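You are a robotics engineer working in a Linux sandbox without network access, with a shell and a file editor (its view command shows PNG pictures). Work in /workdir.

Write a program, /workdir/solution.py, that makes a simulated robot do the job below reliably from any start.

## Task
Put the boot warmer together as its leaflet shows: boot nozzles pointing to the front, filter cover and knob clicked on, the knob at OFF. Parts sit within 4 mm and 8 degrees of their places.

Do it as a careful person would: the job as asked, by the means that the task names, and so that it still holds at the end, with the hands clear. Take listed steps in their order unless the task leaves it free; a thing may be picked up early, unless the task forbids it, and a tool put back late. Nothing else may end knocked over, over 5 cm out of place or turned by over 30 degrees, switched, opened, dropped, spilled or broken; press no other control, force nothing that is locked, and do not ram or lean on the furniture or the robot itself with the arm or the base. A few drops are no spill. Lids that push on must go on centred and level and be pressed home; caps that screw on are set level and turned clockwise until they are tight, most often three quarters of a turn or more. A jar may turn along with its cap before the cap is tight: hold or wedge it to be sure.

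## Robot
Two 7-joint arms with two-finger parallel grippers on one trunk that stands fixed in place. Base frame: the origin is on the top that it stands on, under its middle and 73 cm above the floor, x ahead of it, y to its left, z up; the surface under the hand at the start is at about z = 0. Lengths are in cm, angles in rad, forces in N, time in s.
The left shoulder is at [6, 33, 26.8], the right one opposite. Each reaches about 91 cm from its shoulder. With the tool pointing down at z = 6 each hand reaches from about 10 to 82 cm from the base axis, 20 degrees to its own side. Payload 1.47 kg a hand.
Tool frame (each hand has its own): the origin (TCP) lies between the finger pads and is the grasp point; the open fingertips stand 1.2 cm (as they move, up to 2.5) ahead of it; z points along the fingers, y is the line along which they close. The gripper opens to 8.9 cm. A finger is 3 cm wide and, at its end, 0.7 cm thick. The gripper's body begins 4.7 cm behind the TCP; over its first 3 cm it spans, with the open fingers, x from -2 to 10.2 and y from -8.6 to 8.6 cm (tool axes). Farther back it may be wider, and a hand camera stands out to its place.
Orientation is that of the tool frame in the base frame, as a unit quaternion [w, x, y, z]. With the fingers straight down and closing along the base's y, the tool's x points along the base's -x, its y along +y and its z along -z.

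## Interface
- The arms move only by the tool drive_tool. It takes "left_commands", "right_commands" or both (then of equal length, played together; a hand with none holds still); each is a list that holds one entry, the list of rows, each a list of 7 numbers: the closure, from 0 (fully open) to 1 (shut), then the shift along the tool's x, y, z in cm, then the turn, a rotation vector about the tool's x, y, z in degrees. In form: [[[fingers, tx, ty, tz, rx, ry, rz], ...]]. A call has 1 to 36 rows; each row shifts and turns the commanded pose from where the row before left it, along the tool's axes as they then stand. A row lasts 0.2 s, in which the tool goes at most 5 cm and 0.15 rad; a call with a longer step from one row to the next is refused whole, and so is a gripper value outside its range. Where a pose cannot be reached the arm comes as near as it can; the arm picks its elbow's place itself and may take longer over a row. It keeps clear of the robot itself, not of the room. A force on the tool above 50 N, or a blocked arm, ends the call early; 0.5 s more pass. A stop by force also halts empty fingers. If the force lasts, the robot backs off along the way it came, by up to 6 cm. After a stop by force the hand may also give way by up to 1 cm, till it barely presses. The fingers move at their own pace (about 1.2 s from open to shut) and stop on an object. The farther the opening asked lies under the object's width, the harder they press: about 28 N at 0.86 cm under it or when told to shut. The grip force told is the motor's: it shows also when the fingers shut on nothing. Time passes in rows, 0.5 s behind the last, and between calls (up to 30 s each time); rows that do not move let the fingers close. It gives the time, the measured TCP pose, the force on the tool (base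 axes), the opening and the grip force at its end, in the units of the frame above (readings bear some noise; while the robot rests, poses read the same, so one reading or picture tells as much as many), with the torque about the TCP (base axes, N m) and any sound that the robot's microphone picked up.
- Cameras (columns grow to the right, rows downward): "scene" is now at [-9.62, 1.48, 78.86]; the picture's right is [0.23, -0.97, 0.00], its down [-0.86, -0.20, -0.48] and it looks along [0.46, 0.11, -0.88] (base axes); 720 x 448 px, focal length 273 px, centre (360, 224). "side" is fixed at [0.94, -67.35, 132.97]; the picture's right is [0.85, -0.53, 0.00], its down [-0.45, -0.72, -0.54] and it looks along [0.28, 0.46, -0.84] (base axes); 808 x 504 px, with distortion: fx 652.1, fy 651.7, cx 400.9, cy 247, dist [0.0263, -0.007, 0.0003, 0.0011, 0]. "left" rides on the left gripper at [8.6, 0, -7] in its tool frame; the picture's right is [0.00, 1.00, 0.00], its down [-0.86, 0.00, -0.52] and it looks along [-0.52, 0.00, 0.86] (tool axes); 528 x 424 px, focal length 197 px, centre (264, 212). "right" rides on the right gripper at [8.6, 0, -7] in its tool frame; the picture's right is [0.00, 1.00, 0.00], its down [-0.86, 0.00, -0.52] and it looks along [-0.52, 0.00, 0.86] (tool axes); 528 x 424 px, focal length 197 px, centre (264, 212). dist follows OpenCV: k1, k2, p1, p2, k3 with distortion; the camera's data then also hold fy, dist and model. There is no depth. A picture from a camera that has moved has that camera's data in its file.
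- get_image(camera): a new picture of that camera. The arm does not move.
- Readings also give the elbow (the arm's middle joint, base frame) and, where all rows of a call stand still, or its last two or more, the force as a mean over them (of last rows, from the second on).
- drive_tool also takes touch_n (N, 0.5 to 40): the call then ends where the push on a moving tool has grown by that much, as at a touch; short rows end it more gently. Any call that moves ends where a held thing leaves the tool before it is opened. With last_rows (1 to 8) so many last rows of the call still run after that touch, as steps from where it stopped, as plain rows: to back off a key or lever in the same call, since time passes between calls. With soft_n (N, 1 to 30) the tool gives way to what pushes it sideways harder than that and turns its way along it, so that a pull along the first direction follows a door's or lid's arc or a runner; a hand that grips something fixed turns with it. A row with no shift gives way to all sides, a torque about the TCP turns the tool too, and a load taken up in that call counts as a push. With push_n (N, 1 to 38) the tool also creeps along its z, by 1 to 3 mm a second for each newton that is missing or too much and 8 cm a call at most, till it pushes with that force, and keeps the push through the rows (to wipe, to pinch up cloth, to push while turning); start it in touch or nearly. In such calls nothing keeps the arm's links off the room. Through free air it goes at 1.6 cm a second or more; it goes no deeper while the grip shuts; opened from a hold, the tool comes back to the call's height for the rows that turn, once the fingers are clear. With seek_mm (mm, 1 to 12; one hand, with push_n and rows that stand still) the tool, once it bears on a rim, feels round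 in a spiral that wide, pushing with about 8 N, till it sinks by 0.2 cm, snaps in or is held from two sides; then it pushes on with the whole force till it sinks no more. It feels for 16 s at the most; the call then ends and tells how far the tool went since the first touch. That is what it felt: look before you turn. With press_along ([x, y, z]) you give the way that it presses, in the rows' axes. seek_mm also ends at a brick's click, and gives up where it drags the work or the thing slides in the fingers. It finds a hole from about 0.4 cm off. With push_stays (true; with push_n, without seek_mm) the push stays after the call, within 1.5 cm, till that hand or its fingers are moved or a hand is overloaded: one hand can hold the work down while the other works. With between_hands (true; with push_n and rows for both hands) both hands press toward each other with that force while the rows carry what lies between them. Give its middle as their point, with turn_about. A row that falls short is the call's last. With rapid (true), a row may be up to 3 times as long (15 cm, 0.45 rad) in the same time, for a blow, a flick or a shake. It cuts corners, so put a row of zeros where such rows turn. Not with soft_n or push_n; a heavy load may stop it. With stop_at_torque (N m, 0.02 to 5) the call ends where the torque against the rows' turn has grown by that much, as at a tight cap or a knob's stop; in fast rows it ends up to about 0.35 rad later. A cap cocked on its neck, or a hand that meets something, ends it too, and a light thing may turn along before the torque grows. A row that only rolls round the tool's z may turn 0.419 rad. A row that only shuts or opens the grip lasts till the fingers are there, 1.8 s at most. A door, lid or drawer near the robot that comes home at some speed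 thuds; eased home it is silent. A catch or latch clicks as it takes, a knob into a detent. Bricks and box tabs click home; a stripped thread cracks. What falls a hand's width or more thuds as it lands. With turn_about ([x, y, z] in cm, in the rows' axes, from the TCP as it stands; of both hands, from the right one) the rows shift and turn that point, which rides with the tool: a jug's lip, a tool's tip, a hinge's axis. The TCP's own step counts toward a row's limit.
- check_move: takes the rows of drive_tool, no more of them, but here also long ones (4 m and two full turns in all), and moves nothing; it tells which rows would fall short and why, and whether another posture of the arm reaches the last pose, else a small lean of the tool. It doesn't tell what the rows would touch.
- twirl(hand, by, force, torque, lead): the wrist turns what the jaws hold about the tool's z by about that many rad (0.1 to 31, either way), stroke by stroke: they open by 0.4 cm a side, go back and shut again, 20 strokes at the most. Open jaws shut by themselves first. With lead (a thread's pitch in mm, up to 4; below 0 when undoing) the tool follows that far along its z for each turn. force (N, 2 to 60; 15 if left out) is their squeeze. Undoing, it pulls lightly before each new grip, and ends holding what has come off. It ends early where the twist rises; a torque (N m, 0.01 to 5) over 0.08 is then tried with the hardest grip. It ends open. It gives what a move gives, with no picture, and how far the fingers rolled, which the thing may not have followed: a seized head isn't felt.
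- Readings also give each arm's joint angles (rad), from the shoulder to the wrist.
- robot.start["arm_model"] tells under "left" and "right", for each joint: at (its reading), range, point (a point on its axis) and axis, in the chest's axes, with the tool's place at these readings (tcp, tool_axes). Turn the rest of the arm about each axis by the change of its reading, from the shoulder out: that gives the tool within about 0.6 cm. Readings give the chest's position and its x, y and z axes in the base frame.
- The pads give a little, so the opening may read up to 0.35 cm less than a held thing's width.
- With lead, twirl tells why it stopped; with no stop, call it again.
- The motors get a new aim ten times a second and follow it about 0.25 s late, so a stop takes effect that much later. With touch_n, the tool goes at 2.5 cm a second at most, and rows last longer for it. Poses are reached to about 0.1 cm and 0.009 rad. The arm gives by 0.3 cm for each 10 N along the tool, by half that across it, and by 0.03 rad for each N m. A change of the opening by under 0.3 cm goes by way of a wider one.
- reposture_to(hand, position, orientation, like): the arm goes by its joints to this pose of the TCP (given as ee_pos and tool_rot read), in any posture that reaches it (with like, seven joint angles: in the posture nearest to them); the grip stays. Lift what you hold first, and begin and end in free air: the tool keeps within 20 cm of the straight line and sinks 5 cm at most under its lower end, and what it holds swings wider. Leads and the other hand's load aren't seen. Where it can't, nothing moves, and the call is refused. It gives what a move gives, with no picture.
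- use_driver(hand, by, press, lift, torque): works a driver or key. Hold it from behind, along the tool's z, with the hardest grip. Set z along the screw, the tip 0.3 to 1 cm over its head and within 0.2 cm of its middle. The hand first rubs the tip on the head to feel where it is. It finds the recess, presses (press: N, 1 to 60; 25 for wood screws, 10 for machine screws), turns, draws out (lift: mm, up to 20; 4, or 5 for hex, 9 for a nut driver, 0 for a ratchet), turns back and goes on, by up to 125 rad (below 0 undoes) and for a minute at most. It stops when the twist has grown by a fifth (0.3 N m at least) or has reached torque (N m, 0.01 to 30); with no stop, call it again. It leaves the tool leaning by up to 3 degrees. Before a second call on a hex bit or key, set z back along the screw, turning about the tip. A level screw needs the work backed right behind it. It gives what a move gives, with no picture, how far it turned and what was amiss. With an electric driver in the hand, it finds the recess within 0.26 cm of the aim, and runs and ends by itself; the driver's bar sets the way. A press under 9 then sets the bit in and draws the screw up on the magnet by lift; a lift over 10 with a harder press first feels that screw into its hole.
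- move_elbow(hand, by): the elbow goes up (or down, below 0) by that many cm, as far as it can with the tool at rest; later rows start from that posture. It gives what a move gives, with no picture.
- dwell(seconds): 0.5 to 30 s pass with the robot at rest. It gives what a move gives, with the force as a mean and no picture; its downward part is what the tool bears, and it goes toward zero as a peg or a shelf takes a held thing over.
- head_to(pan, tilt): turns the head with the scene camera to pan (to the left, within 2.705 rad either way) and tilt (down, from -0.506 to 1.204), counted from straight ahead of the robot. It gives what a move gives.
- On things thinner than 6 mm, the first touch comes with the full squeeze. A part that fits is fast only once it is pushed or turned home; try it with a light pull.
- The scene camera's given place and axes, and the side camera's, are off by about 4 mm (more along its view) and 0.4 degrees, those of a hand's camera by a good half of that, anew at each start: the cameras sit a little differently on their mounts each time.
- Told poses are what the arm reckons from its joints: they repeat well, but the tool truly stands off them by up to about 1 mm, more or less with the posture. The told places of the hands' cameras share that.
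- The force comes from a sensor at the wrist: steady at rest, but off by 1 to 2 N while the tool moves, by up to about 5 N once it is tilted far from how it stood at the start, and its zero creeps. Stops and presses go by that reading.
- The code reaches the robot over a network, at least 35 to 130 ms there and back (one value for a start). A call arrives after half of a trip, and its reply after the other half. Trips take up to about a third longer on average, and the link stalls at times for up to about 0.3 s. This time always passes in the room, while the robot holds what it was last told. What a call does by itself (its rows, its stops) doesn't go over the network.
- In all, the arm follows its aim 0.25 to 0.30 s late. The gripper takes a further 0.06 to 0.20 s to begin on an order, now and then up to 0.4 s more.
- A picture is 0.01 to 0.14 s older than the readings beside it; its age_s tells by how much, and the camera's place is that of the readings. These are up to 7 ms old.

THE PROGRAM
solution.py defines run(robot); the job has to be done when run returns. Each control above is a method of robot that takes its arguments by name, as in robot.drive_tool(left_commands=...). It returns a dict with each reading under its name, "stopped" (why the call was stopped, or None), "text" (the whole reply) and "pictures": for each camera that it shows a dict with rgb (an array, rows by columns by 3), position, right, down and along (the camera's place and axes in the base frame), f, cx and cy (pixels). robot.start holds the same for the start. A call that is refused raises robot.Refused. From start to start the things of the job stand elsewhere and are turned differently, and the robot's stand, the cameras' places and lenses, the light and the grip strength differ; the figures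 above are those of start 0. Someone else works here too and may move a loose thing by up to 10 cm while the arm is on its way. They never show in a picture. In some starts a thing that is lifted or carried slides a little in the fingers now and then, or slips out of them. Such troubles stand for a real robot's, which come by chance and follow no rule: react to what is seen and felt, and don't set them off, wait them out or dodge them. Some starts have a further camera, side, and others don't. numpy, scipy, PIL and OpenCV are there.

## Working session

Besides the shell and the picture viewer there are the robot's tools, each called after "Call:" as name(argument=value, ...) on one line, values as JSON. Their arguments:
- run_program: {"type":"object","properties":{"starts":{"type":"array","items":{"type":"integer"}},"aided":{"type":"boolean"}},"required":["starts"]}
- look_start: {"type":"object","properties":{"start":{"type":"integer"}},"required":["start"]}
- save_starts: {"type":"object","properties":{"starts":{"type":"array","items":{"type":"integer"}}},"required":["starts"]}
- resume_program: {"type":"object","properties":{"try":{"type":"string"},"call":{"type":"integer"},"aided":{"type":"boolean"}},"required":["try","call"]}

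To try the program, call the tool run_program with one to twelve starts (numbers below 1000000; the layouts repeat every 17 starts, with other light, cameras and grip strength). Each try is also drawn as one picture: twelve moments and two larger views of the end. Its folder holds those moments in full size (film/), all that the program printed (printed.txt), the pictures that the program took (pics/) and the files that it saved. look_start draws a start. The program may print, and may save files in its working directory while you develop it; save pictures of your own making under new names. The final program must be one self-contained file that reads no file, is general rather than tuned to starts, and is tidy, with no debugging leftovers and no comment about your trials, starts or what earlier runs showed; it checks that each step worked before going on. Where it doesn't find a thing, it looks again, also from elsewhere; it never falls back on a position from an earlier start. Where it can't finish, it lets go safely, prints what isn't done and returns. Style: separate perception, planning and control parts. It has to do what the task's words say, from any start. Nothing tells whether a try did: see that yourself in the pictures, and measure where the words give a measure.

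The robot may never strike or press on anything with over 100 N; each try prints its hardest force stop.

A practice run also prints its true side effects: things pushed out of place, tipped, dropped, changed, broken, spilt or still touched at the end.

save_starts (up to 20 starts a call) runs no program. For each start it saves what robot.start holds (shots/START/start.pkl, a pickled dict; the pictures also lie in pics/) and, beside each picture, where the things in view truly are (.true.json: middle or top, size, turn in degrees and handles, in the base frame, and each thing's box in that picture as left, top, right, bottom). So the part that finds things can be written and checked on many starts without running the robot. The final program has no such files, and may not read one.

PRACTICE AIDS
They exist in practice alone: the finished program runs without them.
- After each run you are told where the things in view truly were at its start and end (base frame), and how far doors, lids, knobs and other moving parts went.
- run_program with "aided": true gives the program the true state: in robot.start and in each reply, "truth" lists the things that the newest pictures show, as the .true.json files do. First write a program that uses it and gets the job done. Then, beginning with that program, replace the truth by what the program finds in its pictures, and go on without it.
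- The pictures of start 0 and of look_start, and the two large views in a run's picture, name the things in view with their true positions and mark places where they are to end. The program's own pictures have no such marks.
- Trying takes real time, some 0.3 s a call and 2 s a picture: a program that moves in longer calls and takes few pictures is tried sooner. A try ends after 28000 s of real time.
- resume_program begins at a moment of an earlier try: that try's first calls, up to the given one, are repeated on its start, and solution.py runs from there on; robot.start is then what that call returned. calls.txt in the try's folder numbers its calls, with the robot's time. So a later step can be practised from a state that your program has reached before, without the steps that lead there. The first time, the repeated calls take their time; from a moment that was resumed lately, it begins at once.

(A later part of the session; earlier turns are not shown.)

```bash
cd /workdir; sed -n 361,710p src/s20_perception.py
```

```text
    @property
    def middle(self):
        return apply(self.pose, self.kind.shape.middle)


def boxes_of(things):
    return sum((thing.boxes for thing in things), Boxes())


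@dataclass
class Scene:
    """Where things are. The poses of fitted parts are kept in the base's frame, under their places."""
    base: np.ndarray
    board: np.ndarray
    leaflet: np.ndarray
    table: Boxes
    clutter: Boxes = field(default_factory=Boxes)
    loose: list = field(default_factory=list)
    fitted: dict = field(default_factory=dict)

    @property
    def ground(self):
        return self.table + BOARD_BOXES.at(self.board)

    @property
    def wall(self):
        """The wall is taken to stand where the table ends."""
        return Boxes([self.table.poses[0] @ shift(self.table.halves[0, 0] + 10, 0, 50)], [(10, 200, 60)])

    def assembled(self, but=None):
        return [Thing(place.kind, self.base @ T) for place, T in self.fitted.items() if place is not but]

    def assembly(self, but):
        """The base and what is on it, leaving out one place."""
        return BASE_BOXES.at(self.base) + boxes_of(self.assembled(but))

    def unfit(self, place):
        """Takes the part in a place, and those on top of it, for loose ones again."""
        if place in self.fitted:
            self.loose.append(Thing(place.kind, self.base @ self.fitted.pop(place)))
        for other in PLACES:
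            if other.below is place:
                self.unfit(other)

    def unaccounted(self):
        """The kinds of the parts whose whereabouts aren't known."""
        known = [thing.kind for thing in self.loose + self.assembled()]
        return [kind for kind, count in STOCK for _ in range(count - known.count(kind))]

    def fixtures(self):
        return COLUMNS + MAST + CRADLES.at(self.board) + LEAFLET_BOXES.at(self.leaflet) + self.clutter

    def solids(self, without=None):
        """Everything that stands on the ground."""
        parts = boxes_of(thing for thing in self.loose + self.assembled() if thing is not without)
        return self.fixtures() + (BASE_BOXES + BASE_FITTINGS).at(self.base) + parts

    def height(self, points):
        """The height of the table, the board or the base under some points."""
        tops = BOARD_BOXES.at(self.board) + BASE_BOXES.at(self.base)
        above = points * [1, 1, 0] + [0, 0, 0.6], points * [1, 1, 0] + [0, 0, 4]
        return BOARD_TOP * (tops.distance(above[0]) < 0) + BASE_TOP * (tops.distance(above[1]) < 0)


def find_clutter(views, scene):
    """Boxes over whatever else lies on the table: spots where no view shows the table's colour or a part's."""
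    step = 2.0
    grid = apply(scene.board, ground_grid((-45, 45), (-95, 95), step))
    foreign, count = mosaic(views, grid, lambda view: 1 - view.share("table", *PART_COLOURS[:3]), scene.solids())
    flat = grid.reshape(-1, 3)
    open_ground = (scene.table.distance(flat - Z) < -0.9) & (BOARD_BOXES.at(scene.board).distance(flat) > 2)
    spots = (foreign > 0.6) & (count > 1) & open_ground.reshape(count.shape)
    labels, _ = ndimage.label(ndimage.binary_dilation(spots))
    spans = [(a.start, a.stop - 1, b.start, b.stop - 1) for k, (a, b) in enumerate(ndimage.find_objects(labels), 1)
             if (spots & (labels == k)).sum() > 1]
    return Boxes.spanning(*[(-45 + step * x0, -45 + step * x1, -95 + step * y0, -95 + step * y1, 0, 7)
                            for x0, x1, y0, y1 in spans]).at(scene.board)


# ---- Loose parts ---------------------------------------------------------------------

class Votes:
    """For each part's colour, a grid of how well the views agree that something of that colour is there."""

    STEP = 0.6

    def __init__(self, views, scene, low, high):
        self.low = np.array(low, float)
        axes = [np.arange(a, b, self.STEP, dtype=np.float32) for a, b in zip(low, high)]
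        grid = np.stack(np.meshgrid(*axes, indexing="ij"), -1)
        self.columns = grid[:, :, 0].astype(float)
        points = grid.reshape(-1, 3)
        total, count = np.zeros((len(points), len(PART_COLOURS)), np.float32), np.zeros(len(points), np.float32)
        for view in views:
            evidence, depth = self._evidence(view, scene)
            pixels, distance = view.project(points)
            seen = np.nonzero(view.frames(pixels, distance))[0]
            column, row = pixels[seen].round().astype(int).T
            free = distance[seen] < depth[row, column] + 0.3
            total[seen[free]] += evidence[row[free], column[free]]
            count[seen[free]] += 1
        self.grids = {colour: (total[:, k] / (count + 0.5)).reshape(grid.shape[:3])
                      for k, colour in enumerate(PART_COLOURS)}

    @staticmethod
    def _evidence(view, scene):
        """For each pixel: whether it shows each colour rather than what is known to lie there, and how far that is."""
        column, row = np.meshgrid(*(np.arange(1, n, 3) - c for n, c in zip(view.size, view.centre)))
        rays = np.stack([column, row, np.full(row.shape, view.focal)], -1).reshape(-1, 3) / view.focal
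        layers = [scene.table, BOARD_BOXES.at(scene.board) + CRADLES.at(scene.board), BASE_BOXES.at(scene.base),
                  view.robot + (COLUMNS + MAST + LEAFLET_BOXES.at(scene.leaflet)).grown(0.2) + scene.clutter
                  + boxes_of(scene.loose + scene.assembled())]
        depths = np.array([boxes.depth(view.eye, rays @ view.pose[:3, :3].T) for boxes in layers] + [0 * rays[:, 0] + 1e3])
        table, wood, dark, grey, white = (view.likeness(name) for name in ("table", "wood", "dark", "grey", "white"))
        known = np.zeros_like(table)
        anything = np.maximum.reduce([table, wood, grey, white])
        for k, likeness in enumerate((table, wood, dark, anything, anything)):
            there = cv2.dilate((depths.argmin(0) == k).reshape(row.shape).astype(np.uint8), np.ones((2, 2), np.uint8))
            known = np.maximum(known, likeness * cv2.resize(there, tuple(view.size), interpolation=cv2.INTER_NEAREST))
        own = np.stack([grey, np.maximum(white, 0.4 * grey), view.likeness("teal"), view.likeness("orange")], -1)
        evidence = (own - known[..., None]) / (np.maximum(own.max(2), known) + 0.05)[..., None]
        evidence[..., 1] = np.where(known > 0.5 * grey, evidence[..., 1], np.maximum(evidence[..., 1], 0))
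        depth = cv2.resize(depths.min(0).reshape(row.shape), tuple(view.size), interpolation=cv2.INTER_NEAREST)
        return np.where(evidence < 0, 2 * evidence, evidence), depth

    def fill(self, kind, attitude, positions):
        """The mean vote over a part's skin, for one attitude at many positions. Tops show their colour best."""
        grid, skin = self.grids[kind.colour], apply(attitude, kind.skin)
        on_top = kind.boxes.at(attitude).distance(skin + 0.4 * Z) > 0
        weights = np.where(on_top, 1, 0.5 * (skin[:, 2] > skin[:, 2].min() + 0.5) * (kind.colour != "white"))
        cells = np.rint((positions[:, None] + skin[weights > 0] - self.low) / self.STEP).astype(np.int32)
        votes = grid[tuple(np.clip(cells[..., k], 0, grid.shape[k] - 1) for k in range(3))]
        return votes @ weights[weights > 0] / weights.sum()

    def positions(self, colour, scene, highest):
        """The points of the ground, up to some height, over which something of that colour may be."""
        columns = self.columns.reshape(-1, 3)
        ground = scene.height(columns).reshape(*self.columns.shape[:2], 1)
        over = self.low[2] + self.STEP * np.arange(self.grids[colour].shape[2]) - ground
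        votes = ndimage.uniform_filter(self.grids[colour], (3, 3, 1) if colour == "grey" else (2, 2, 1))
        peaks = np.where((over > 1) & (ground <= highest), votes, -1).max(2)
        peaks[((scene.table.distance(columns - 2 * Z) > 0) | (scene.wall.distance(columns) < 3)).reshape(peaks.shape)] = -1
        lowest = max(min(0.3, 0.6 * peaks.max()), np.sort(peaks, None)[-min(1800, peaks.size)])
        spots = self.columns[ndimage.binary_dilation(peaks > lowest)]
        levels = [np.c_[spots[:, :2], scene.height(spots + offset)] for offset in (0 * X, 2 * X, -2 * X, 2 * Y, -2 * Y)]
        positions = np.unique(np.concatenate(levels).round(2), axis=0)
        return positions[positions[:, 2] <= highest]

    def guesses(self, kind, attitudes, positions, solids, count):
        """The poses that the votes favour: at some places, and a few at each."""
        fills = np.array([self.fill(kind, attitude, positions) for attitude in attitudes])
        alike = (np.array(attitudes)[:, None] @ np.array(kind.symmetries))[..., :3, :3]
        chosen, tries = [], np.zeros(len(positions))
        while len(chosen) < count and fills.size and fills.max() > 0.05:
            a, p = np.unravel_index(fills.argmax(), fills.shape)
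            near = np.linalg.norm(positions - positions[p], axis=1) < 2.5
            T = shift(*positions[p]) @ attitudes[a]
            if kind.boxes.clearance(T[None], solids, 1)[0] > -1.0:
                chosen.append((fills[a, p], T))
                tries[near] += 1
            else:
                near = np.linalg.norm(positions - positions[p], axis=1) < 1.3
            fills[np.ix_(np.einsum("asij,ij->as", alike, alike[a, 0]).max(1) > 2.85, near)] = -1
            fills[:, tries >= 3] = -1
        return chosen


def headings_of(kind, rest):
    """A way of resting at each heading, leaving out those that look alike."""
    attitudes, step = [], 5 if kind.boxes.halves.max() > 6 else 10
    for yaw in range(0, 360, step):
        T = turn(Z, yaw) @ rest
        alike = (T @ np.array(kind.symmetries))[:, :3, :3]
        if not any(np.einsum("sij,ij->s", alike, known[:3, :3]).max() > 2.995 for known in attitudes):
            attitudes.append(T)
    return attitudes


def leanings_of(kind):
    """Ways of resting with one side propped up."""
    tilted = [turn(axis, angle) @ rest for rest in kind.rests for axis in (X, Y) for angle in (-40, -20, 20, 40)]
    return [shift(0, 0, -apply(T, kind.shape.vertices)[:, 2].min()) @ shift(*-apply(T, kind.shape.middle)) @ T
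            for T in (shift(*-apply(T, kind.shape.middle)) @ T for T in tilted)]


def tracers_for(kind, T, views, blockers, count=6):
    """Tracers in the views that show a part best."""
    points = apply(T, kind.skin[::7])
    blockers = blockers.near(points.mean(0), 40)
    worth = [view.sees(points, blockers).mean() / np.linalg.norm(view.eye - points.mean(0)) for view in views]
    return [Tracer(kind.shape, views[k], blockers, kind.colour)
            for k in np.argsort(worth)[::-1][:count] if worth[k] > 0]


def settled(kind, T, scene):
    """The pose next to T in which a part rests flat on the ground."""
    downs = np.array([-(rest @ S)[2, :3] for rest in kind.rests for S in kind.symmetries])
    T = aligned(T, downs[(downs @ T[2, :3]).argmin()], -Z, kind.shape.middle)
    ground = scene.height(apply(T, kind.mass_centre)[None])[0]
    return shift(z=ground - apply(T, kind.shape.vertices)[:, 2].min()) @ T


def fit_loose(kind, guess, views, scene, without=None, reaches=(3, 2, 1.5)):
    """A loose part's fit. It is taken to rest flat unless the pictures speak clearly against that."""
    tracers = tracers_for(kind, guess, views, scene.solids(without).grown(-0.1))
    if not tracers:
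        return Fit(guess, 0, 0)
    free = fit(tracers, guess, stiffness((1, 1, 0.5), (8, 8, 15)), reaches + (1.5,))
    flat = fit(tracers, settled(kind, free.pose, scene), stiffness((1, 1, 0.02), (0.2, 0.2, 15)), (3, 2, 1.5))
    skin = apply(free.pose, kind.skin)
    ground = scene.height(skin)
    sunk = (skin[:, 2] - np.minimum(ground, BOARD_TOP)).min() < -0.4
    free.doubt = free.points if sunk else 10 if np.ptp(ground) else 0.15 * flat.points + 15
    return max(flat, free, key=lambda found: found.merit)


def polish(kind, T, views, scene, without=None):
    """The best fit around a pose: outlines can mislead by a wall's width, or about which end is which."""
    tracers = tracers_for(kind, T, views, scene.solids(without).grown(-0.1), 4)
    if not tracers:
        return Fit(T, 0, 0)
    middle, sizes = kind.shape.middle, np.ptp(kind.shape.vertices, axis=0)
    length = np.eye(3)[sizes.argmax()]
    changes = [shift(*d * axis) for axis in np.eye(3) for d in (-0.6, 0.6)] + [turn(X, 180), turn(Y, 180), pose()]
    changes += [shift(*d * length) for d in (-2.2, -1.3, 1.3, 2.2)] + [turn(length, a) for a in (-30, -14, 14, 30)]
    guesses = [T @ shift(*middle) @ change @ shift(*-middle) for change in changes]
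    guesses.append(settled(kind, aligned(T, Z, Z, middle), scene))

    def appeal(found):
        return found.merit + 0.08 * found.points * (found.pose[2, 2] > 0.9)

    rough = sorted((fit(tracers, guess, stiffness((1, 1, 0.5), (8, 8, 15)), (4, 3, 2, 1.5)) for guess in guesses), key=appeal)
    best = max((fit_loose(kind, guess, views, scene, without) for guess in (T, rough[-1].pose, rough[-2].pose)), key=appeal)
    return oriented(kind, best, T, views, scene.solids(without))


def redness(points, views, blockers):
    """How much redder than the others each of a grid's points looks, the nearest views counting most."""
    total, weight = np.zeros(points.shape[:2]), np.full(points.shape[:2], 1e-12)
    for view in views:
        seen = view.sees(points.reshape(-1, 3), blockers).reshape(total.shape)
        if seen.mean() > 0.5:
            red, green, _ = np.moveaxis(np.log(sample(view.sharp, view.project(points)[0]) + 4), -1, 0)
            worth = seen / np.linalg.norm(view.eye - points[0, 0]) ** 3
            total, weight = total + worth * (red - green - np.median((red - green)[seen])), weight + worth
    return total / weight


def pointer_of(T, views, blockers):
    """The angle about the knob's axis at which the red bar on its top points, or None."""
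    views = [view for view in views if unit(view.eye - T[:3, 3]) @ T[:3, 2] > 0.3]
    strip = ground_grid((0.4, 1.21), (-0.4, 0.41), 0.05, 1.95)
    spokes = np.array([apply(T @ turn(Z, angle), strip[:, 8]) for angle in range(0, 360, 3)])
    profile = ndimage.gaussian_filter1d(redness(spokes, views, blockers).mean(1), 2, mode="wrap")
    if profile.max() < 0.04:
        return None
    rough = 3.0 * profile.argmax()
    red = redness(apply(T @ turn(Z, rough), strip), views, blockers)
    red = np.maximum(red - 0.35 * red.max(1).mean(), 0) + 1e-9
    ridge, weight = (red * strip[..., 1]).sum(1) / red.sum(1), red.sum(1) / red.sum(1).mean()
    line = np.c_[np.ones(len(ridge)), strip[:, 0, 0]]
    through_axis = (min(np.linalg.norm(view.eye - T[:3, 3]) for view in views) / 40) ** 2
    _, slope = np.linalg.solve((line.T * weight) @ line + np.diag([through_axis, 0]), line.T @ (weight * ridge))
    return rough + np.degrees(np.arctan(slope))


def oriented(kind, found, reference, views, blockers):
    """Settles what outlines leave open: the knob goes by its pointer, a symmetric part by the reference."""
    T = kind.nearest_twin(found.pose, reference)
    angle = pointer_of(T, views, blockers) if kind is KNOB else None
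    return replace(found, pose=T if angle is None else T @ turn(Z, angle))


def find_parts(views, scene, wanted, low, high, thorough=False):
    """Searches a region for the wanted kinds of parts, adds its finds to the scene, and gives what is still wanted.

    A thorough search also takes in the top of the base, and parts that lean on something.
    """
    votes, wanted, candidates = Votes(views, scene, low, high), list(wanted), []
    solids = scene.solids()
    tall = solids[solids.poses[:, 2, 3] > 2.5]
    for kind in dict.fromkeys(wanted):
        positions = votes.positions(kind.colour, scene, 10 if thorough else 2)
        count = 3 * wanted.count(kind) + 6
        guesses = [guess for rest in kind.rests + (leanings_of(kind) if thorough else [])
                   for guess in votes.guesses(kind, headings_of(kind, rest), positions, tall, count)]
        for _, guess in sorted(guesses, key=lambda pair: -pair[0])[:count * (6 if thorough else 3)]:
            tracers = tracers_for(kind, guess, views, solids.grown(-0.1), 4)
            if tracers:
                candidates.append((kind, fit(tracers, guess, stiffness((1, 1, 0.5), (6, 6, 15)), (4, 3, 2, 1.5))))
    for kind, found in sorted(candidates, key=lambda pair: -pair[1].merit):
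        free = kind.boxes.clearance(found.pose[None], boxes_of(scene.loose) + tall, 1)[0] > -0.6
        if kind in wanted and free and found.quality > 0.22:
            found = polish(kind, found.pose, views, scene)
            if found.quality > SURE and votes.fill(kind, found.pose, np.zeros((1, 3)))[0] > 0.05:
                scene.loose.append(Thing(kind, found.pose))
                wanted.remove(kind)
    return wanted


# ---- Keeping track ---------------------------------------------------------------------

def in_sight(thing, views, blockers):
    points = apply(thing.pose, thing.kind.skin[::5])
    return any(np.linalg.norm(view.eye - thing.middle) < 55 and view.sees(points, blockers).mean() > 0.75 for view in views)


def missing_from(views, scene, things):
    """Which of some loose things aren't where the views should show them."""
    return [thing for thing in things if in_sight(thing, views, scene.solids(thing))
            and fit_loose(thing.kind, thing.pose, views, scene, thing).quality < 0.8 * SURE]


def fit_held(kind, guess, view):
    """A part between the fingers: it may have slid along the pads, or turned on them."""
    tracer = Tracer(kind.shape, view, Boxes(), kind.colour)
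    belief = stiffness((0.5, 0.15, 0.5), (2, 8, 2), view.tool[:3, :3])
    pads = view.tool @ shift(z=1.5)
    slips = [shift(x, 0, z) @ turn(Y, angle)
             for x in (0, -0.6, 0.6) for z in (0, -0.6, 0.6, 1.3) for angle in (0, -12, 12)]
    fits = [fit([tracer], pads @ slip @ inverse(pads) @ guess, belief, (5, 3, 2, 1.5, 1.5)) for slip in slips]

    def appeal(found):
        distance, angle = separation(found.pose, guess, kind.shape.middle)
        slip = distance + angle / 12
        return found.merit - 0.6 * tracer.strays(found.pose) - found.points * (0.03 * slip + 0.1 * min(slip, 0.6))

    return oriented(kind, max(fits, key=appeal), guess, [view], Boxes())


def fit_standing(kind, guess, views, blockers):
    """A part that has been put in its place, or nearly. One view can't tell its height well, several can."""
    tracers = [Tracer(kind.shape, view, blockers, kind.colour) for view in views]
    heights, play = ((0, 0.5, 1.0), 0.2) if len(views) > 1 else ((0,), 0.03)
    fits = [fit(tracers, shift(z=z) @ guess, stiffness((0.2, 0.2, play), 1.5), (4, 3, 2, 1.5, 1.5)) for z in heights]
    return oriented(kind, max(fits, key=lambda found: found.merit), guess, views, blockers)


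def follow_base(views, scene, load=Boxes()):
    """The base where it was last seen, or a little off."""
    tracers = [Tracer(BASE, view, (boxes_of(scene.loose + scene.assembled()) + load).grown(0.15), "grey") for view in views]
    return fit(tracers, scene.base, stiffness((0.3, 0.3, 0.03), (0.05, 0.05, 1.5)))
```

```bash
cd /workdir; cat src/s30_planning.py
```

```text
# ======================================================================================
# Planning: routes through the room, viewpoints, and how to take each part to its place
# ======================================================================================

CRUISE = 14.5  # between places, the hand and its load stay above the tallest loose part
STAND_OFF = 11.0  # from this far back the hand looks at what it will take or has let go
HOVER = 3.0  # from this far up it aims what it holds
LIFT = 4.5  # this takes a part out of any socket
PLAY = 0.7  # room between an open finger and the part
DETOUR = 2.5  # the drawback of handling a part once more
PARKING = {"left": shift(14, 60, 40) @ turn(Z, 250) @ DOWN, "right": shift(14, -60, 40) @ turn(Z, 110) @ DOWN}


class Mover:
    """An arm in its surroundings, with the fingers at one opening and perhaps a load between them."""

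    def __init__(self, arm, obstacles, gap, load=None):
        self.arm, self.obstacles = arm, obstacles
        self.hand = hand_boxes(gap) + (load or Boxes())
        self.outline = self.hand.corners().reshape(-1, 3)

    def link_room(self, q):
        """How far the links stay from the obstacles, the arm's own column aside."""
        balls = self.arm.balls(q)
        others = self.obstacles[np.linalg.norm(self.obstacles.poses[:, :2, 3] - self.arm.shoulder[:2], axis=1) > 1]
        return (others.distance(balls.reshape(-1, 3)).reshape(len(q), -1) - self.arm.ball_radii).min(1)

    def room(self, q):
        return np.minimum(self.hand.clearance(self.arm.tools(q), self.obstacles + self.arm.housing), self.link_room(q) + 1.0)

    def _climb(self, q, room):
        """Postures from q straight upward while they keep that much room, and how low the hand hangs in each."""
        T = self.arm.tools(q)[0]
        lowest = apply(T, self.outline)[:, 2].min()
        rises = np.arange(0, max(CRUISE + 35 - lowest, 1), 1.25)
        above, reached = self.arm.follow(np.array([shift(z=rise) @ T for rise in rises]), q)
        count = max(np.cumprod(reached & (self.room(above) > room)).sum(), 1)
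        return above[:count], lowest + rises[:count]

    def _bends(self, a, b):
        """Postures to pass through on the way from a to b: none, on the straight line, or nearer the robot."""
        yield []
        middle = (a + b) / 2
        A, B, halfway = self.arm.tools([a, b, middle])
        midpoint = np.r_[(A + B)[:2, 3] / 2, max(A[2, 3], B[2, 3])]
        hub = np.array([self.arm.shoulder[0] + 30, 0.8 * self.arm.shoulder[1], midpoint[2] + 4])
        for point in (midpoint, (midpoint + hub) / 2, hub):
            q, reached = self.arm.follow(pose(halfway[:3, :3], point)[None], middle)
            if reached[0]:
                yield [q[0]]

    @staticmethod
    def _stretches(*keys):
        return [np.linspace(p, q, int(np.abs(q - p).max() / 0.04) + 2) for p, q in zip(keys, keys[1:])]

    def route(self, start, goal):
        """Stretches of postures that lead up, across and down from one posture to another, or None."""
        ends = np.minimum(self.room(np.array([start, goal])) - 0.15, 0.5)
        direct = self._stretches(start, goal)
        if np.abs(goal - start).max() < 0.25 and self.room(direct[0]).min() > ends.min():
            return direct
        (up, up_levels), (down, down_levels) = self._climb(start, ends[0]), self._climb(goal, ends[1])
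        steps = sorted({(min(up_levels.searchsorted(CRUISE + rise), len(up) - 1),
                         min(down_levels.searchsorted(CRUISE + rise), len(down) - 1))
                        for rise in (0, 5, 10, 15, 20, 27, 35)})
        best, most = None, 0.9
        for i, j in steps:
            for bend in self._bends(up[i], down[j]):
                across = self._stretches(up[i], *bend, down[j])
                room = self.room(np.concatenate(across)).min()
                if room > most:
                    best, most = [s for s in (up[:i + 1], *across, down[j::-1]) if len(s) > 1], room + 0.2
                if room > 2.5:
                    return best
        return best

    def route_by_way_of(self, start, haven, goal):
        """A route that calls at a safe posture if there is no direct one."""
        direct = self.route(start, goal)
        if direct is not None:
            return direct
        out, back = self.route(start, haven), self.route(haven, goal)
        return None if out is None or back is None else out + back


def viewpoint(target, distance, azimuth, elevation, lead=12.0):
    """The tool pose whose camera stands at this bearing from the target.

    The target then shows lead degrees off the tool's axis, toward the fingers.
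    """
    bearing = turn(Z, azimuth) @ turn(Y, 90 - elevation)
    T = bearing @ turn(Y, -lead) @ turn(X, 180)
    T[:3, 3] = target + distance * bearing[:3, 2] - T[:3, :3] @ CAMERA_MOUNT[:3, 3]
    return T


def opening_for(width):
    return min(width + 2 * PLAY, OPEN_GAP)


def reaching_hand(width):
    """The room that the hand takes up while it comes in along its axis and shuts on that width."""
    opening = opening_for(width)
    palms = [palm_boxes(opening).at(shift(z=-back)) for back in np.linspace(0, STAND_OFF, 4)]
    return sum(palms, finger_boxes(opening) + finger_boxes(width)[[0, 4]])


# Where on the pads a part's grip point may lie: to the side, and behind the tips.
PAD_SPOTS = [(0, 0.6), (0.6, 0.6), (-0.6, 0.6), (0, 0.15), (1.1, 0.4), (-1.1, 0.4)]


def pad_drawback(kind, grasps, width):
    """Grows as the pads bear on less of the part, and farther from the line along which it is pushed home."""
    cells = ground_grid((-1.35, 1.4), (0.15, 2.6), 0.3).reshape(-1, 3)
    pad = np.c_[cells[:, 0], cells[:, 2], fingertip(width) - cells[:, 1]]
    points = pad @ grasps[:, :3, :3].transpose(0, 2, 1) + grasps[:, None, :3, 3]
    bearing = kind.boxes.distance(points.reshape(-1, 3)).reshape(len(grasps), -1) < 0
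    area = 0.09 * bearing.sum(1) + 1e-6
    centre = 0.09 * (points * bearing[..., None]).sum(1) / area[:, None]
    return np.where(area > 0.6, 3 / area + 0.4 * np.hypot(centre[:, 0], centre[:, 1]), np.inf)


@cache
def grasps_of(kind):
    """For each width: tool poses in the part's frame and their drawbacks, by approach and by spot on the pads."""
    groups = {}
    for axis, width, drawback, points in kind.grips:
        first = X if abs(axis @ Z) > 0.9 else -Z
        for (rank, point), side, angle in itertools.product(enumerate(points), (1, -1), range(0, 360, 15)):
            z = apply(turn(axis, angle), first)
            T = pose(np.array([np.cross(side * axis, z), side * axis, z]).T, point)
            groups.setdefault(width, []).append([(T @ shift(-aside, 0, behind - fingertip(width)),
                                                  drawback + 0.05 * rank + 0.2 * abs(aside)) for aside, behind in PAD_SPOTS])
    grasps = {}
    for width, rows in groups.items():
        poses, costs = (np.array([[entry[k] for entry in row] for row in rows]) for k in (0, 1))
        flat = poses.reshape(-1, 4, 4)
        free = ((palm_boxes(width).clearance(flat, kind.boxes, 1) > 0.6)
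                & (finger_boxes(width + 0.3).clearance(flat, kind.boxes, 1) > 0))
        grasps[width] = poses, costs + np.where(free, pad_drawback(kind, flat, width), np.inf).reshape(costs.shape)
    return grasps


def crowding(room, wanted, least):
    """The drawback of having so little room."""
    return np.where(room > least, 3 * np.maximum(1 - room / wanted, 0) ** 2, np.inf)


@dataclass
class Transfer:
    """A way to take a thing to a goal. The grasp is the tool's pose in the part's frame."""
    cost: float
    side: str
    thing: Thing
    grasp: np.ndarray
    width: float
    goal: np.ndarray
    at_pick: np.ndarray
    at_goal: np.ndarray
    place: Place = None
    backs_out: bool = False
    drags: bool = False

    @property
    def pick(self):
        return self.thing.pose @ self.grasp

    @property
    def lifted(self):
        """Where the route sets off: straight above the pick, or back along the fingers if something overhangs it."""
        return shift(z=LIFT) @ self.pick @ shift(z=-STAND_OFF * self.backs_out)

    @property
    def clear_of_part(self):
        """How far back from the pick the fingertips are still short of the part."""
        skin = apply(inverse(self.grasp), self.thing.kind.skin)
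        return min(fingertip(self.width) - skin[np.abs(skin[:, 0]) < 2.2, 2].min() + 2.0, STAND_OFF - 3)

    @property
    def load(self):
        return self.thing.kind.boxes.at(inverse(self.grasp))

    @property
    def hover(self):
        return shift(z=HOVER + (self.place.slide if self.place else 0)) @ self.goal @ self.grasp


class Planner:
    """Chooses grasps. It reckons with one arm at work and the other one parked."""

    def __init__(self, arms):
        self.arms = arms
        self.parked = {side: arm.solve(PARKING[side][None])[0][0] for side, arm in arms.items()}
        self.shoulders = sum((arm.housing for arm in arms.values()), Boxes())

    def _mover(self, scene, side, without, gap, load=None):
        other = HANDS[side == "left"]
        idle = self.arms[other].boxes(self.parked[other]) + hand_boxes(OPEN_GAP).at(PARKING[other])
        return Mover(self.arms[side], scene.ground + scene.wall + scene.solids(without) + idle, gap, load)

    @staticmethod
    def _stance(scene, tools, width):
        """The drawback of the hand's slant: infinite if it points upward or the fingertips meet the ground."""
        slant = np.arccos(np.clip(-tools[..., 2, 2], -1, 1))
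        corners = np.array([(x, y, fingertip(width), 1) for x in (-1.6, 1.6)
                            for y in np.array([-1, 1]) * (opening_for(width) / 2 + 0.75)])
        tips = np.einsum("...ij,cj->...ci", tools[..., :3, :], corners)
        above = (tips[..., 2] - scene.height(tips.reshape(-1, 3)).reshape(tips.shape[:-1])).min(-1)
        return np.where((slant < 1.65) & (above > 0.15), 1.2 * slant ** 2 + 0.6 * slant ** 4, np.inf)

    def cramp(self, scene, thing, tools, width):
        """The drawback of what stands around the hand at these poses."""
        hand = reaching_hand(width)
        others = scene.fixtures() + scene.wall + self.shoulders + boxes_of(t for t in scene.loose if t is not thing)
        floor = scene.ground + (BASE_BOXES + BASE_FITTINGS).at(scene.base)
        return (crowding(hand.clearance(tools, others, 1.5), 1.5, 0.25)
                + crowding(hand.clearance(tools, boxes_of(scene.assembled()), 0.8), 0.8, 0.15)
                + crowding(hand.clearance(tools, floor, 0.3), 0.3, 0.03) / 3
                + crowding(palm_boxes(opening_for(width)).clearance(tools, floor, 1.5), 1.5, 0.4))

    def _postures(self, scene, side, thing, tools):
        q, strain = self.arms[side].solve(tools)
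        return q, strain + crowding(self._mover(scene, side, thing, OPEN_GAP).link_room(q), 3.0, 0.0)

    def _options(self, scene, thing, goals, place):
        for width, (grasps, costs) in grasps_of(thing.kind).items():
            costs = costs + self._stance(scene, thing.pose @ grasps, width)
            usable = np.isfinite(costs)
            costs[usable] += self.cramp(scene, thing, thing.pose @ grasps[usable], width)
            grasps, costs = (values[np.isfinite(costs).any(1)] for values in (grasps, costs))
            if not len(grasps):
                continue
            both = np.array([costs + self._stance(scene, goal @ grasps, width) for goal in goals])
            for side in self.arms:
                at_pick, effort = self._postures(scene, side, thing, thing.pose @ grasps[:, 0])
                totals = both.min(2) + effort
                ranks = totals.argsort(1).argsort(1)
                g, n = np.nonzero(np.isfinite(totals) & (ranks < max(400 // len(goals), 25)))
                if not len(n):
                    continue
                chosen = grasps[n, both[g, n].argmin(1)]
                at_goal, effort = self._postures(scene, side, thing, goals[g] @ chosen)
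                totals = (totals[g, n] + effort + self.cramp(scene, thing, goals[g] @ chosen, width)
                          + 0.04 * ((at_goal - at_pick[n]) ** 2).sum(1))
                yield from (Transfer(totals[k], side, thing, chosen[k], width, goals[g[k]], at_pick[n[k]], at_goal[k], place)
                            for k in np.nonzero(np.isfinite(totals))[0])

    def _rehearse(self, scene, transfer):
        """Whether the arm can do every leg of a transfer."""
        arm, back = self.arms[transfer.side], shift(z=-STAND_OFF)
        stops = [transfer.pick @ back, shift(z=LIFT) @ transfer.pick, transfer.lifted,
                 transfer.hover, transfer.goal @ transfer.grasp @ back]
        q, reached = arm.follow(np.array(stops), np.repeat([transfer.at_pick, transfer.at_goal], (3, 2), 0))
        empty = self._mover(scene, transfer.side, None, opening_for(transfer.width))
        laden = self._mover(scene, transfer.side, transfer.thing, transfer.width, transfer.load)
        if not reached.all() or empty.link_room(q).min() < 0:
            return False
        if not transfer.drags and (laden.room(np.r_[np.linspace(q[1], q[2], 5), q[3:4]]).min() < 0.2
                                   or laden.route(q[2], q[3]) is None):
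            return False
        return all(empty.route(self.parked[transfer.side], q[k]) is not None for k in (0, 4))

    def _best(self, scene, options, rank=lambda option: option.cost):
        """The best of some transfers that works."""
        ways = (replace(option, backs_out=backs_out) for option in sorted(options, key=rank)[:30] for backs_out in (False, True))
        return next((way for way in ways if self._rehearse(scene, way)), None)

    def _fittings(self, scene, thing, place):
        if thing.kind is KNOB and thing.pose[2, 2] < 0.7:
            return []
        return list(self._options(scene, thing, np.array([scene.base @ place.pose @ S for S in place.turns]), place))

    @staticmethod
    def free_spots(scene, thing, count=4):
        """Level spots with room around them, well apart."""
        points = apply(scene.board, ground_grid((-24, 26), (-70, 70), 2.0)).reshape(-1, 3)
        points[:, 2] = scene.height(points)
        reach = np.ptp(thing.kind.shape.vertices, axis=0).max() / 2 + 1
        rim = [points + reach * turn(Z, angle)[:3, 0] for angle in range(0, 360, 45)]
        level = np.all([(scene.height(p) == points[:, 2]) & (scene.table.distance(p * [1, 1, 0] - 4 * Z) < -0.9)
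                        for p in rim], 0) & (points[:, 2] < 2)
        room = np.minimum(scene.solids(thing).distance(points + Z), -scene.table.grown((0, 0, 50)).distance(points) + 3)
        appeal = np.where(level & (room > reach + 1), np.minimum(room, 14) - 0.03 * np.abs(points - thing.middle).sum(1), -np.inf)
        spots = []
        while len(spots) < count and np.isfinite(appeal.max()):
            spots.append(points[appeal.argmax()])
            appeal[np.linalg.norm(points - spots[-1], axis=1) < 12] = -np.inf
        return spots

    def _set_downs(self, scene, thing, rest):
        """Transfers that leave a thing resting in a certain way on a free spot."""
        turns = [rest @ S for S in thing.kind.symmetries]
        turns = [T for k, T in enumerate(turns) if not any(T[2, :3] @ other[2, :3] > 0.95 for other in turns[:k])]
        goals = [shift(*spot) @ turn(Z, yaw) @ T for spot in self.free_spots(scene, thing)
                 for yaw in range(0, 360, 45) for T in turns]
        return list(self._options(scene, thing, np.array(goals), None)) if goals else []

    def _effort_from(self, scene, thing, T, place):
        """How hard a thing would be to fit if it lay elsewhere: at once, or after standing it up."""
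        moved = Thing(thing.kind, T)
        scene = replace(scene, loose=[moved if other is thing else other for other in scene.loose])
        direct = min((option.cost for option in self._fittings(scene, moved, place)), default=np.inf)
        return direct if direct < np.inf or T[2, 2] > 0.9 else 2 * DETOUR + 10 * np.arccos(T[2, 2])

    def _regrasp(self, scene, thing, place):
        """The best transfer that sets a thing down to be gripped anew, its cost including what follows."""
        now = max(thing.kind.rests, key=lambda rest: max((rest @ S)[2, :3] @ thing.pose[2, :3] for S in thing.kind.symmetries))
        candidates = []
        for rest in sorted(thing.kind.rests, key=lambda rest: (rest is not now and rest[2, 2] < 0.99, -rest[2, 2])):
            if rest is not now and rest[2, 2] < 0.99 and min((c.cost for c in candidates), default=np.inf) < 4 * DETOUR:
                break
            by_heading = {}
            for option in sorted(self._set_downs(scene, thing, rest), key=lambda option: option.cost):
                by_heading.setdefault(() if rest[2, 2] > 0.99 else tuple(option.goal[:2, 2].round(1)), []).append(option)
            for options in by_heading.values():
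                best = self._best(scene, options[:8])
                if best:
                    candidates.append(replace(best, cost=best.cost + DETOUR + self._effort_from(scene, thing, best.goal, place)))
        return min(candidates, key=lambda option: option.cost, default=None)

    def _clearing(self, scene, thing, place):
        """The best transfer that takes a neighbour out of a thing's way, its cost including what follows."""
        candidates = []
        for other in scene.loose:
            if other is not thing and np.linalg.norm(other.middle - thing.middle) < 14:
                cleared = replace(scene, loose=[t for t in scene.loose if t is not other])
                effort = self._effort_from(cleared, thing, thing.pose, place)
                best = self._best(scene, self._set_downs(scene, other, other.kind.rests[0])) if effort < 2 * DETOUR else None
                if best:
                    candidates.append(replace(best, cost=best.cost + DETOUR + effort))
        return min(candidates, key=lambda option: option.cost, default=None)

    def _slides(self, scene, thing):
        """Level, free shifts that bring a thing into more open surroundings, the best first."""
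        solids = scene.solids(thing) + scene.wall
        shifts = np.array([distance * turn(Z, angle)[:3, 0] for distance in (4, 8, 12, 16) for angle in range(0, 360, 20)])
        over = thing.middle + np.r_[[0 * X], shifts][:, None] + np.outer((0, 6, 12), Z)
        openness = np.minimum((solids + self.shoulders).distance(over.reshape(-1, 3)), 12).reshape(-1, 3).mean(1)
        gains = openness[1:] - openness[0] - 0.1 * np.linalg.norm(shifts, axis=1)
        least = thing.kind.boxes.clearance(thing.pose[None], solids, 0.9)[0] - 0.1
        skin = apply(thing.pose, thing.kind.skin[::5])
        for k in np.argsort(-gains)[:(gains > 0.5).sum()]:
            path = np.outer(np.linspace(0.1, 1, 10), shifts[k])
            swept = (skin + path[:, None]).reshape(-1, 3)
            if (thing.kind.boxes.clearance(np.array([shift(*p) @ thing.pose for p in path]), solids, 1).min() > least
                    and scene.height(swept).max() <= scene.height(skin).max()
                    and not np.ptp(scene.height(skin + shifts[k]))
                    and scene.table.distance(swept * [1, 1, 0] - 2.5 * Z).max() < -2):
                yield shifts[k]

    def _drag(self, scene, thing):
        """A transfer that slides a thing into the open, with the shut fingertips pressing on its top."""
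        eye = apply(thing.pose, thing.kind.mass_centre) + 20 * Z
        top = eye - Z * min(thing.boxes.depth(eye, -Z[None])[0], 20)
        leans = [turn(Z, azimuth) @ turn(Y, slant) @ DOWN @ turn(Z, roll) for azimuth in range(0, 360, 30)
                 for slant in (0, 15, 30, 45) for roll in range(0, 360, 90)]
        tools = np.array([shift(*top) @ T @ shift(*np.sign(T[2, :2].round(2)) * (1.5, 0.7), -fingertip(0)) for T in leans])
        costs = 2 * (1 + tools[:, 2, 2]) + self.cramp(scene, thing, tools, 0)
        tools, costs = tools[np.isfinite(costs)], costs[np.isfinite(costs)]
        for offset in itertools.islice(self._slides(scene, thing), 8 * bool(len(tools))):
            moved = shift(*offset)
            totals = costs + sum(self.cramp(scene, thing, shift(*offset * k / 4) @ tools, 0) for k in range(1, 5))
            options = []
            for side in self.arms:
                (at_pick, first), (at_goal, last) = (self._postures(scene, side, thing, T) for T in (tools, moved @ tools))
                sums = totals + first + last + np.where(np.abs(at_goal - at_pick).max(1) < 1, 0, np.inf)
                options += [Transfer(sums[k], side, thing, inverse(thing.pose) @ tools[k], 0, moved @ thing.pose,
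                                     at_pick[k], at_goal[k], drags=True) for k in np.nonzero(np.isfinite(sums))[0]]
            best = self._best(scene, options)
            if best:
                return best
        return None

    def put_aside(self, scene, transfer, joints):
        """The same transfer with a new goal: a free spot, on which the part rests as it did before."""
        kind, side = transfer.thing.kind, transfer.side
        spots = [shift(*spot) @ turn(Z, yaw) @ shift(*-transfer.thing.middle) @ transfer.thing.pose
                 for spot in self.free_spots(scene, transfer.thing, 8) for yaw in range(0, 360, 30)]
        goals = np.array([settled(kind, T, scene) for T in spots]).reshape(-1, 4, 4)
        q, effort = self._postures(scene, side, None, goals @ transfer.grasp)
        effort += self.cramp(scene, None, shift(z=0.5) @ goals @ transfer.grasp, transfer.width)
        laden = self._mover(scene, side, None, transfer.width, transfer.load)
        for k in np.argsort(effort)[:np.isfinite(effort).sum()]:
            aside = replace(transfer, goal=goals[k], at_goal=q[k], place=None)
            above, reached = self.arms[side].follow(aside.hover[None], q[k])
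            if reached[0] and laden.route(joints, above[0]) is not None:
                return aside
        return None

    def viewpoints(self, scene, point, sides, load=None, count=3):
        """A hand, and poses from which it sees a point from different sides. Earlier sides are favoured."""
        tools = np.array([viewpoint(point, distance, azimuth, elevation) for distance in (27, 34)
                          for elevation in (58, 72) for azimuth in range(0, 360, 30)])
        sights = point - (tools @ CAMERA_MOUNT)[:, :3, 3]
        around = point + np.array([Z, 2 * X, -2 * X, 2 * Y, -2 * Y]) + Z
        blockers = scene.solids()[scene.solids().distances(point[None])[:, 0] > 2.5]
        hidden = np.array([blockers.hide(point - sight, around).mean() for sight in sights])
        tours = []
        for rank, side in enumerate(sides):
            mover = self._mover(scene, side, None, OPEN_GAP, load)
            q, strain = self.arms[side].solve(tools)
            high = np.array([apply(T, mover.outline)[:, 2].min() for T in tools]) > CRUISE - 1
            costs = np.where(high & (mover.room(q) > 2.5), strain + 2 * hidden + np.linalg.norm(sights, axis=1) / 20, np.inf)
            chosen, total = [], 0.5 * rank
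            while len(chosen) < count and np.isfinite(costs.min()):
                chosen.append(costs.argmin())
                total += costs.min() - 10
                costs = costs + 4 * np.maximum(1 - np.linalg.norm(unit(sights) - unit(sights[chosen[-1]]), axis=1) / 0.7, 0)
            tours.append((total, side, [tools[k] for k in sorted(chosen, key=lambda k: q[k, 6])]))
        return min(tours, key=lambda tour: tour[0])[1:]

    def next_transfer(self, scene, place, busy):
        """What to do next to fill a place: fit a part, or first make that easier. The busy hand is favoured."""
        things = [thing for thing in scene.loose if thing.kind is place.kind]
        options = [option for thing in things for option in self._fittings(scene, thing, place)]
        plans = [self._best(scene, options, lambda option: option.cost - 0.2 * (option.side == busy))]
        for detour, thing in itertools.product((self._clearing, self._regrasp), things):
            if min((plan.cost for plan in plans if plan), default=np.inf) > 2 * DETOUR:
                plans.append(detour(scene, thing, place))
        if not any(plans):
            plans = [self._drag(scene, thing) for thing in things]
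        return min(filter(None, plans), key=lambda plan: plan.cost, default=None)
```

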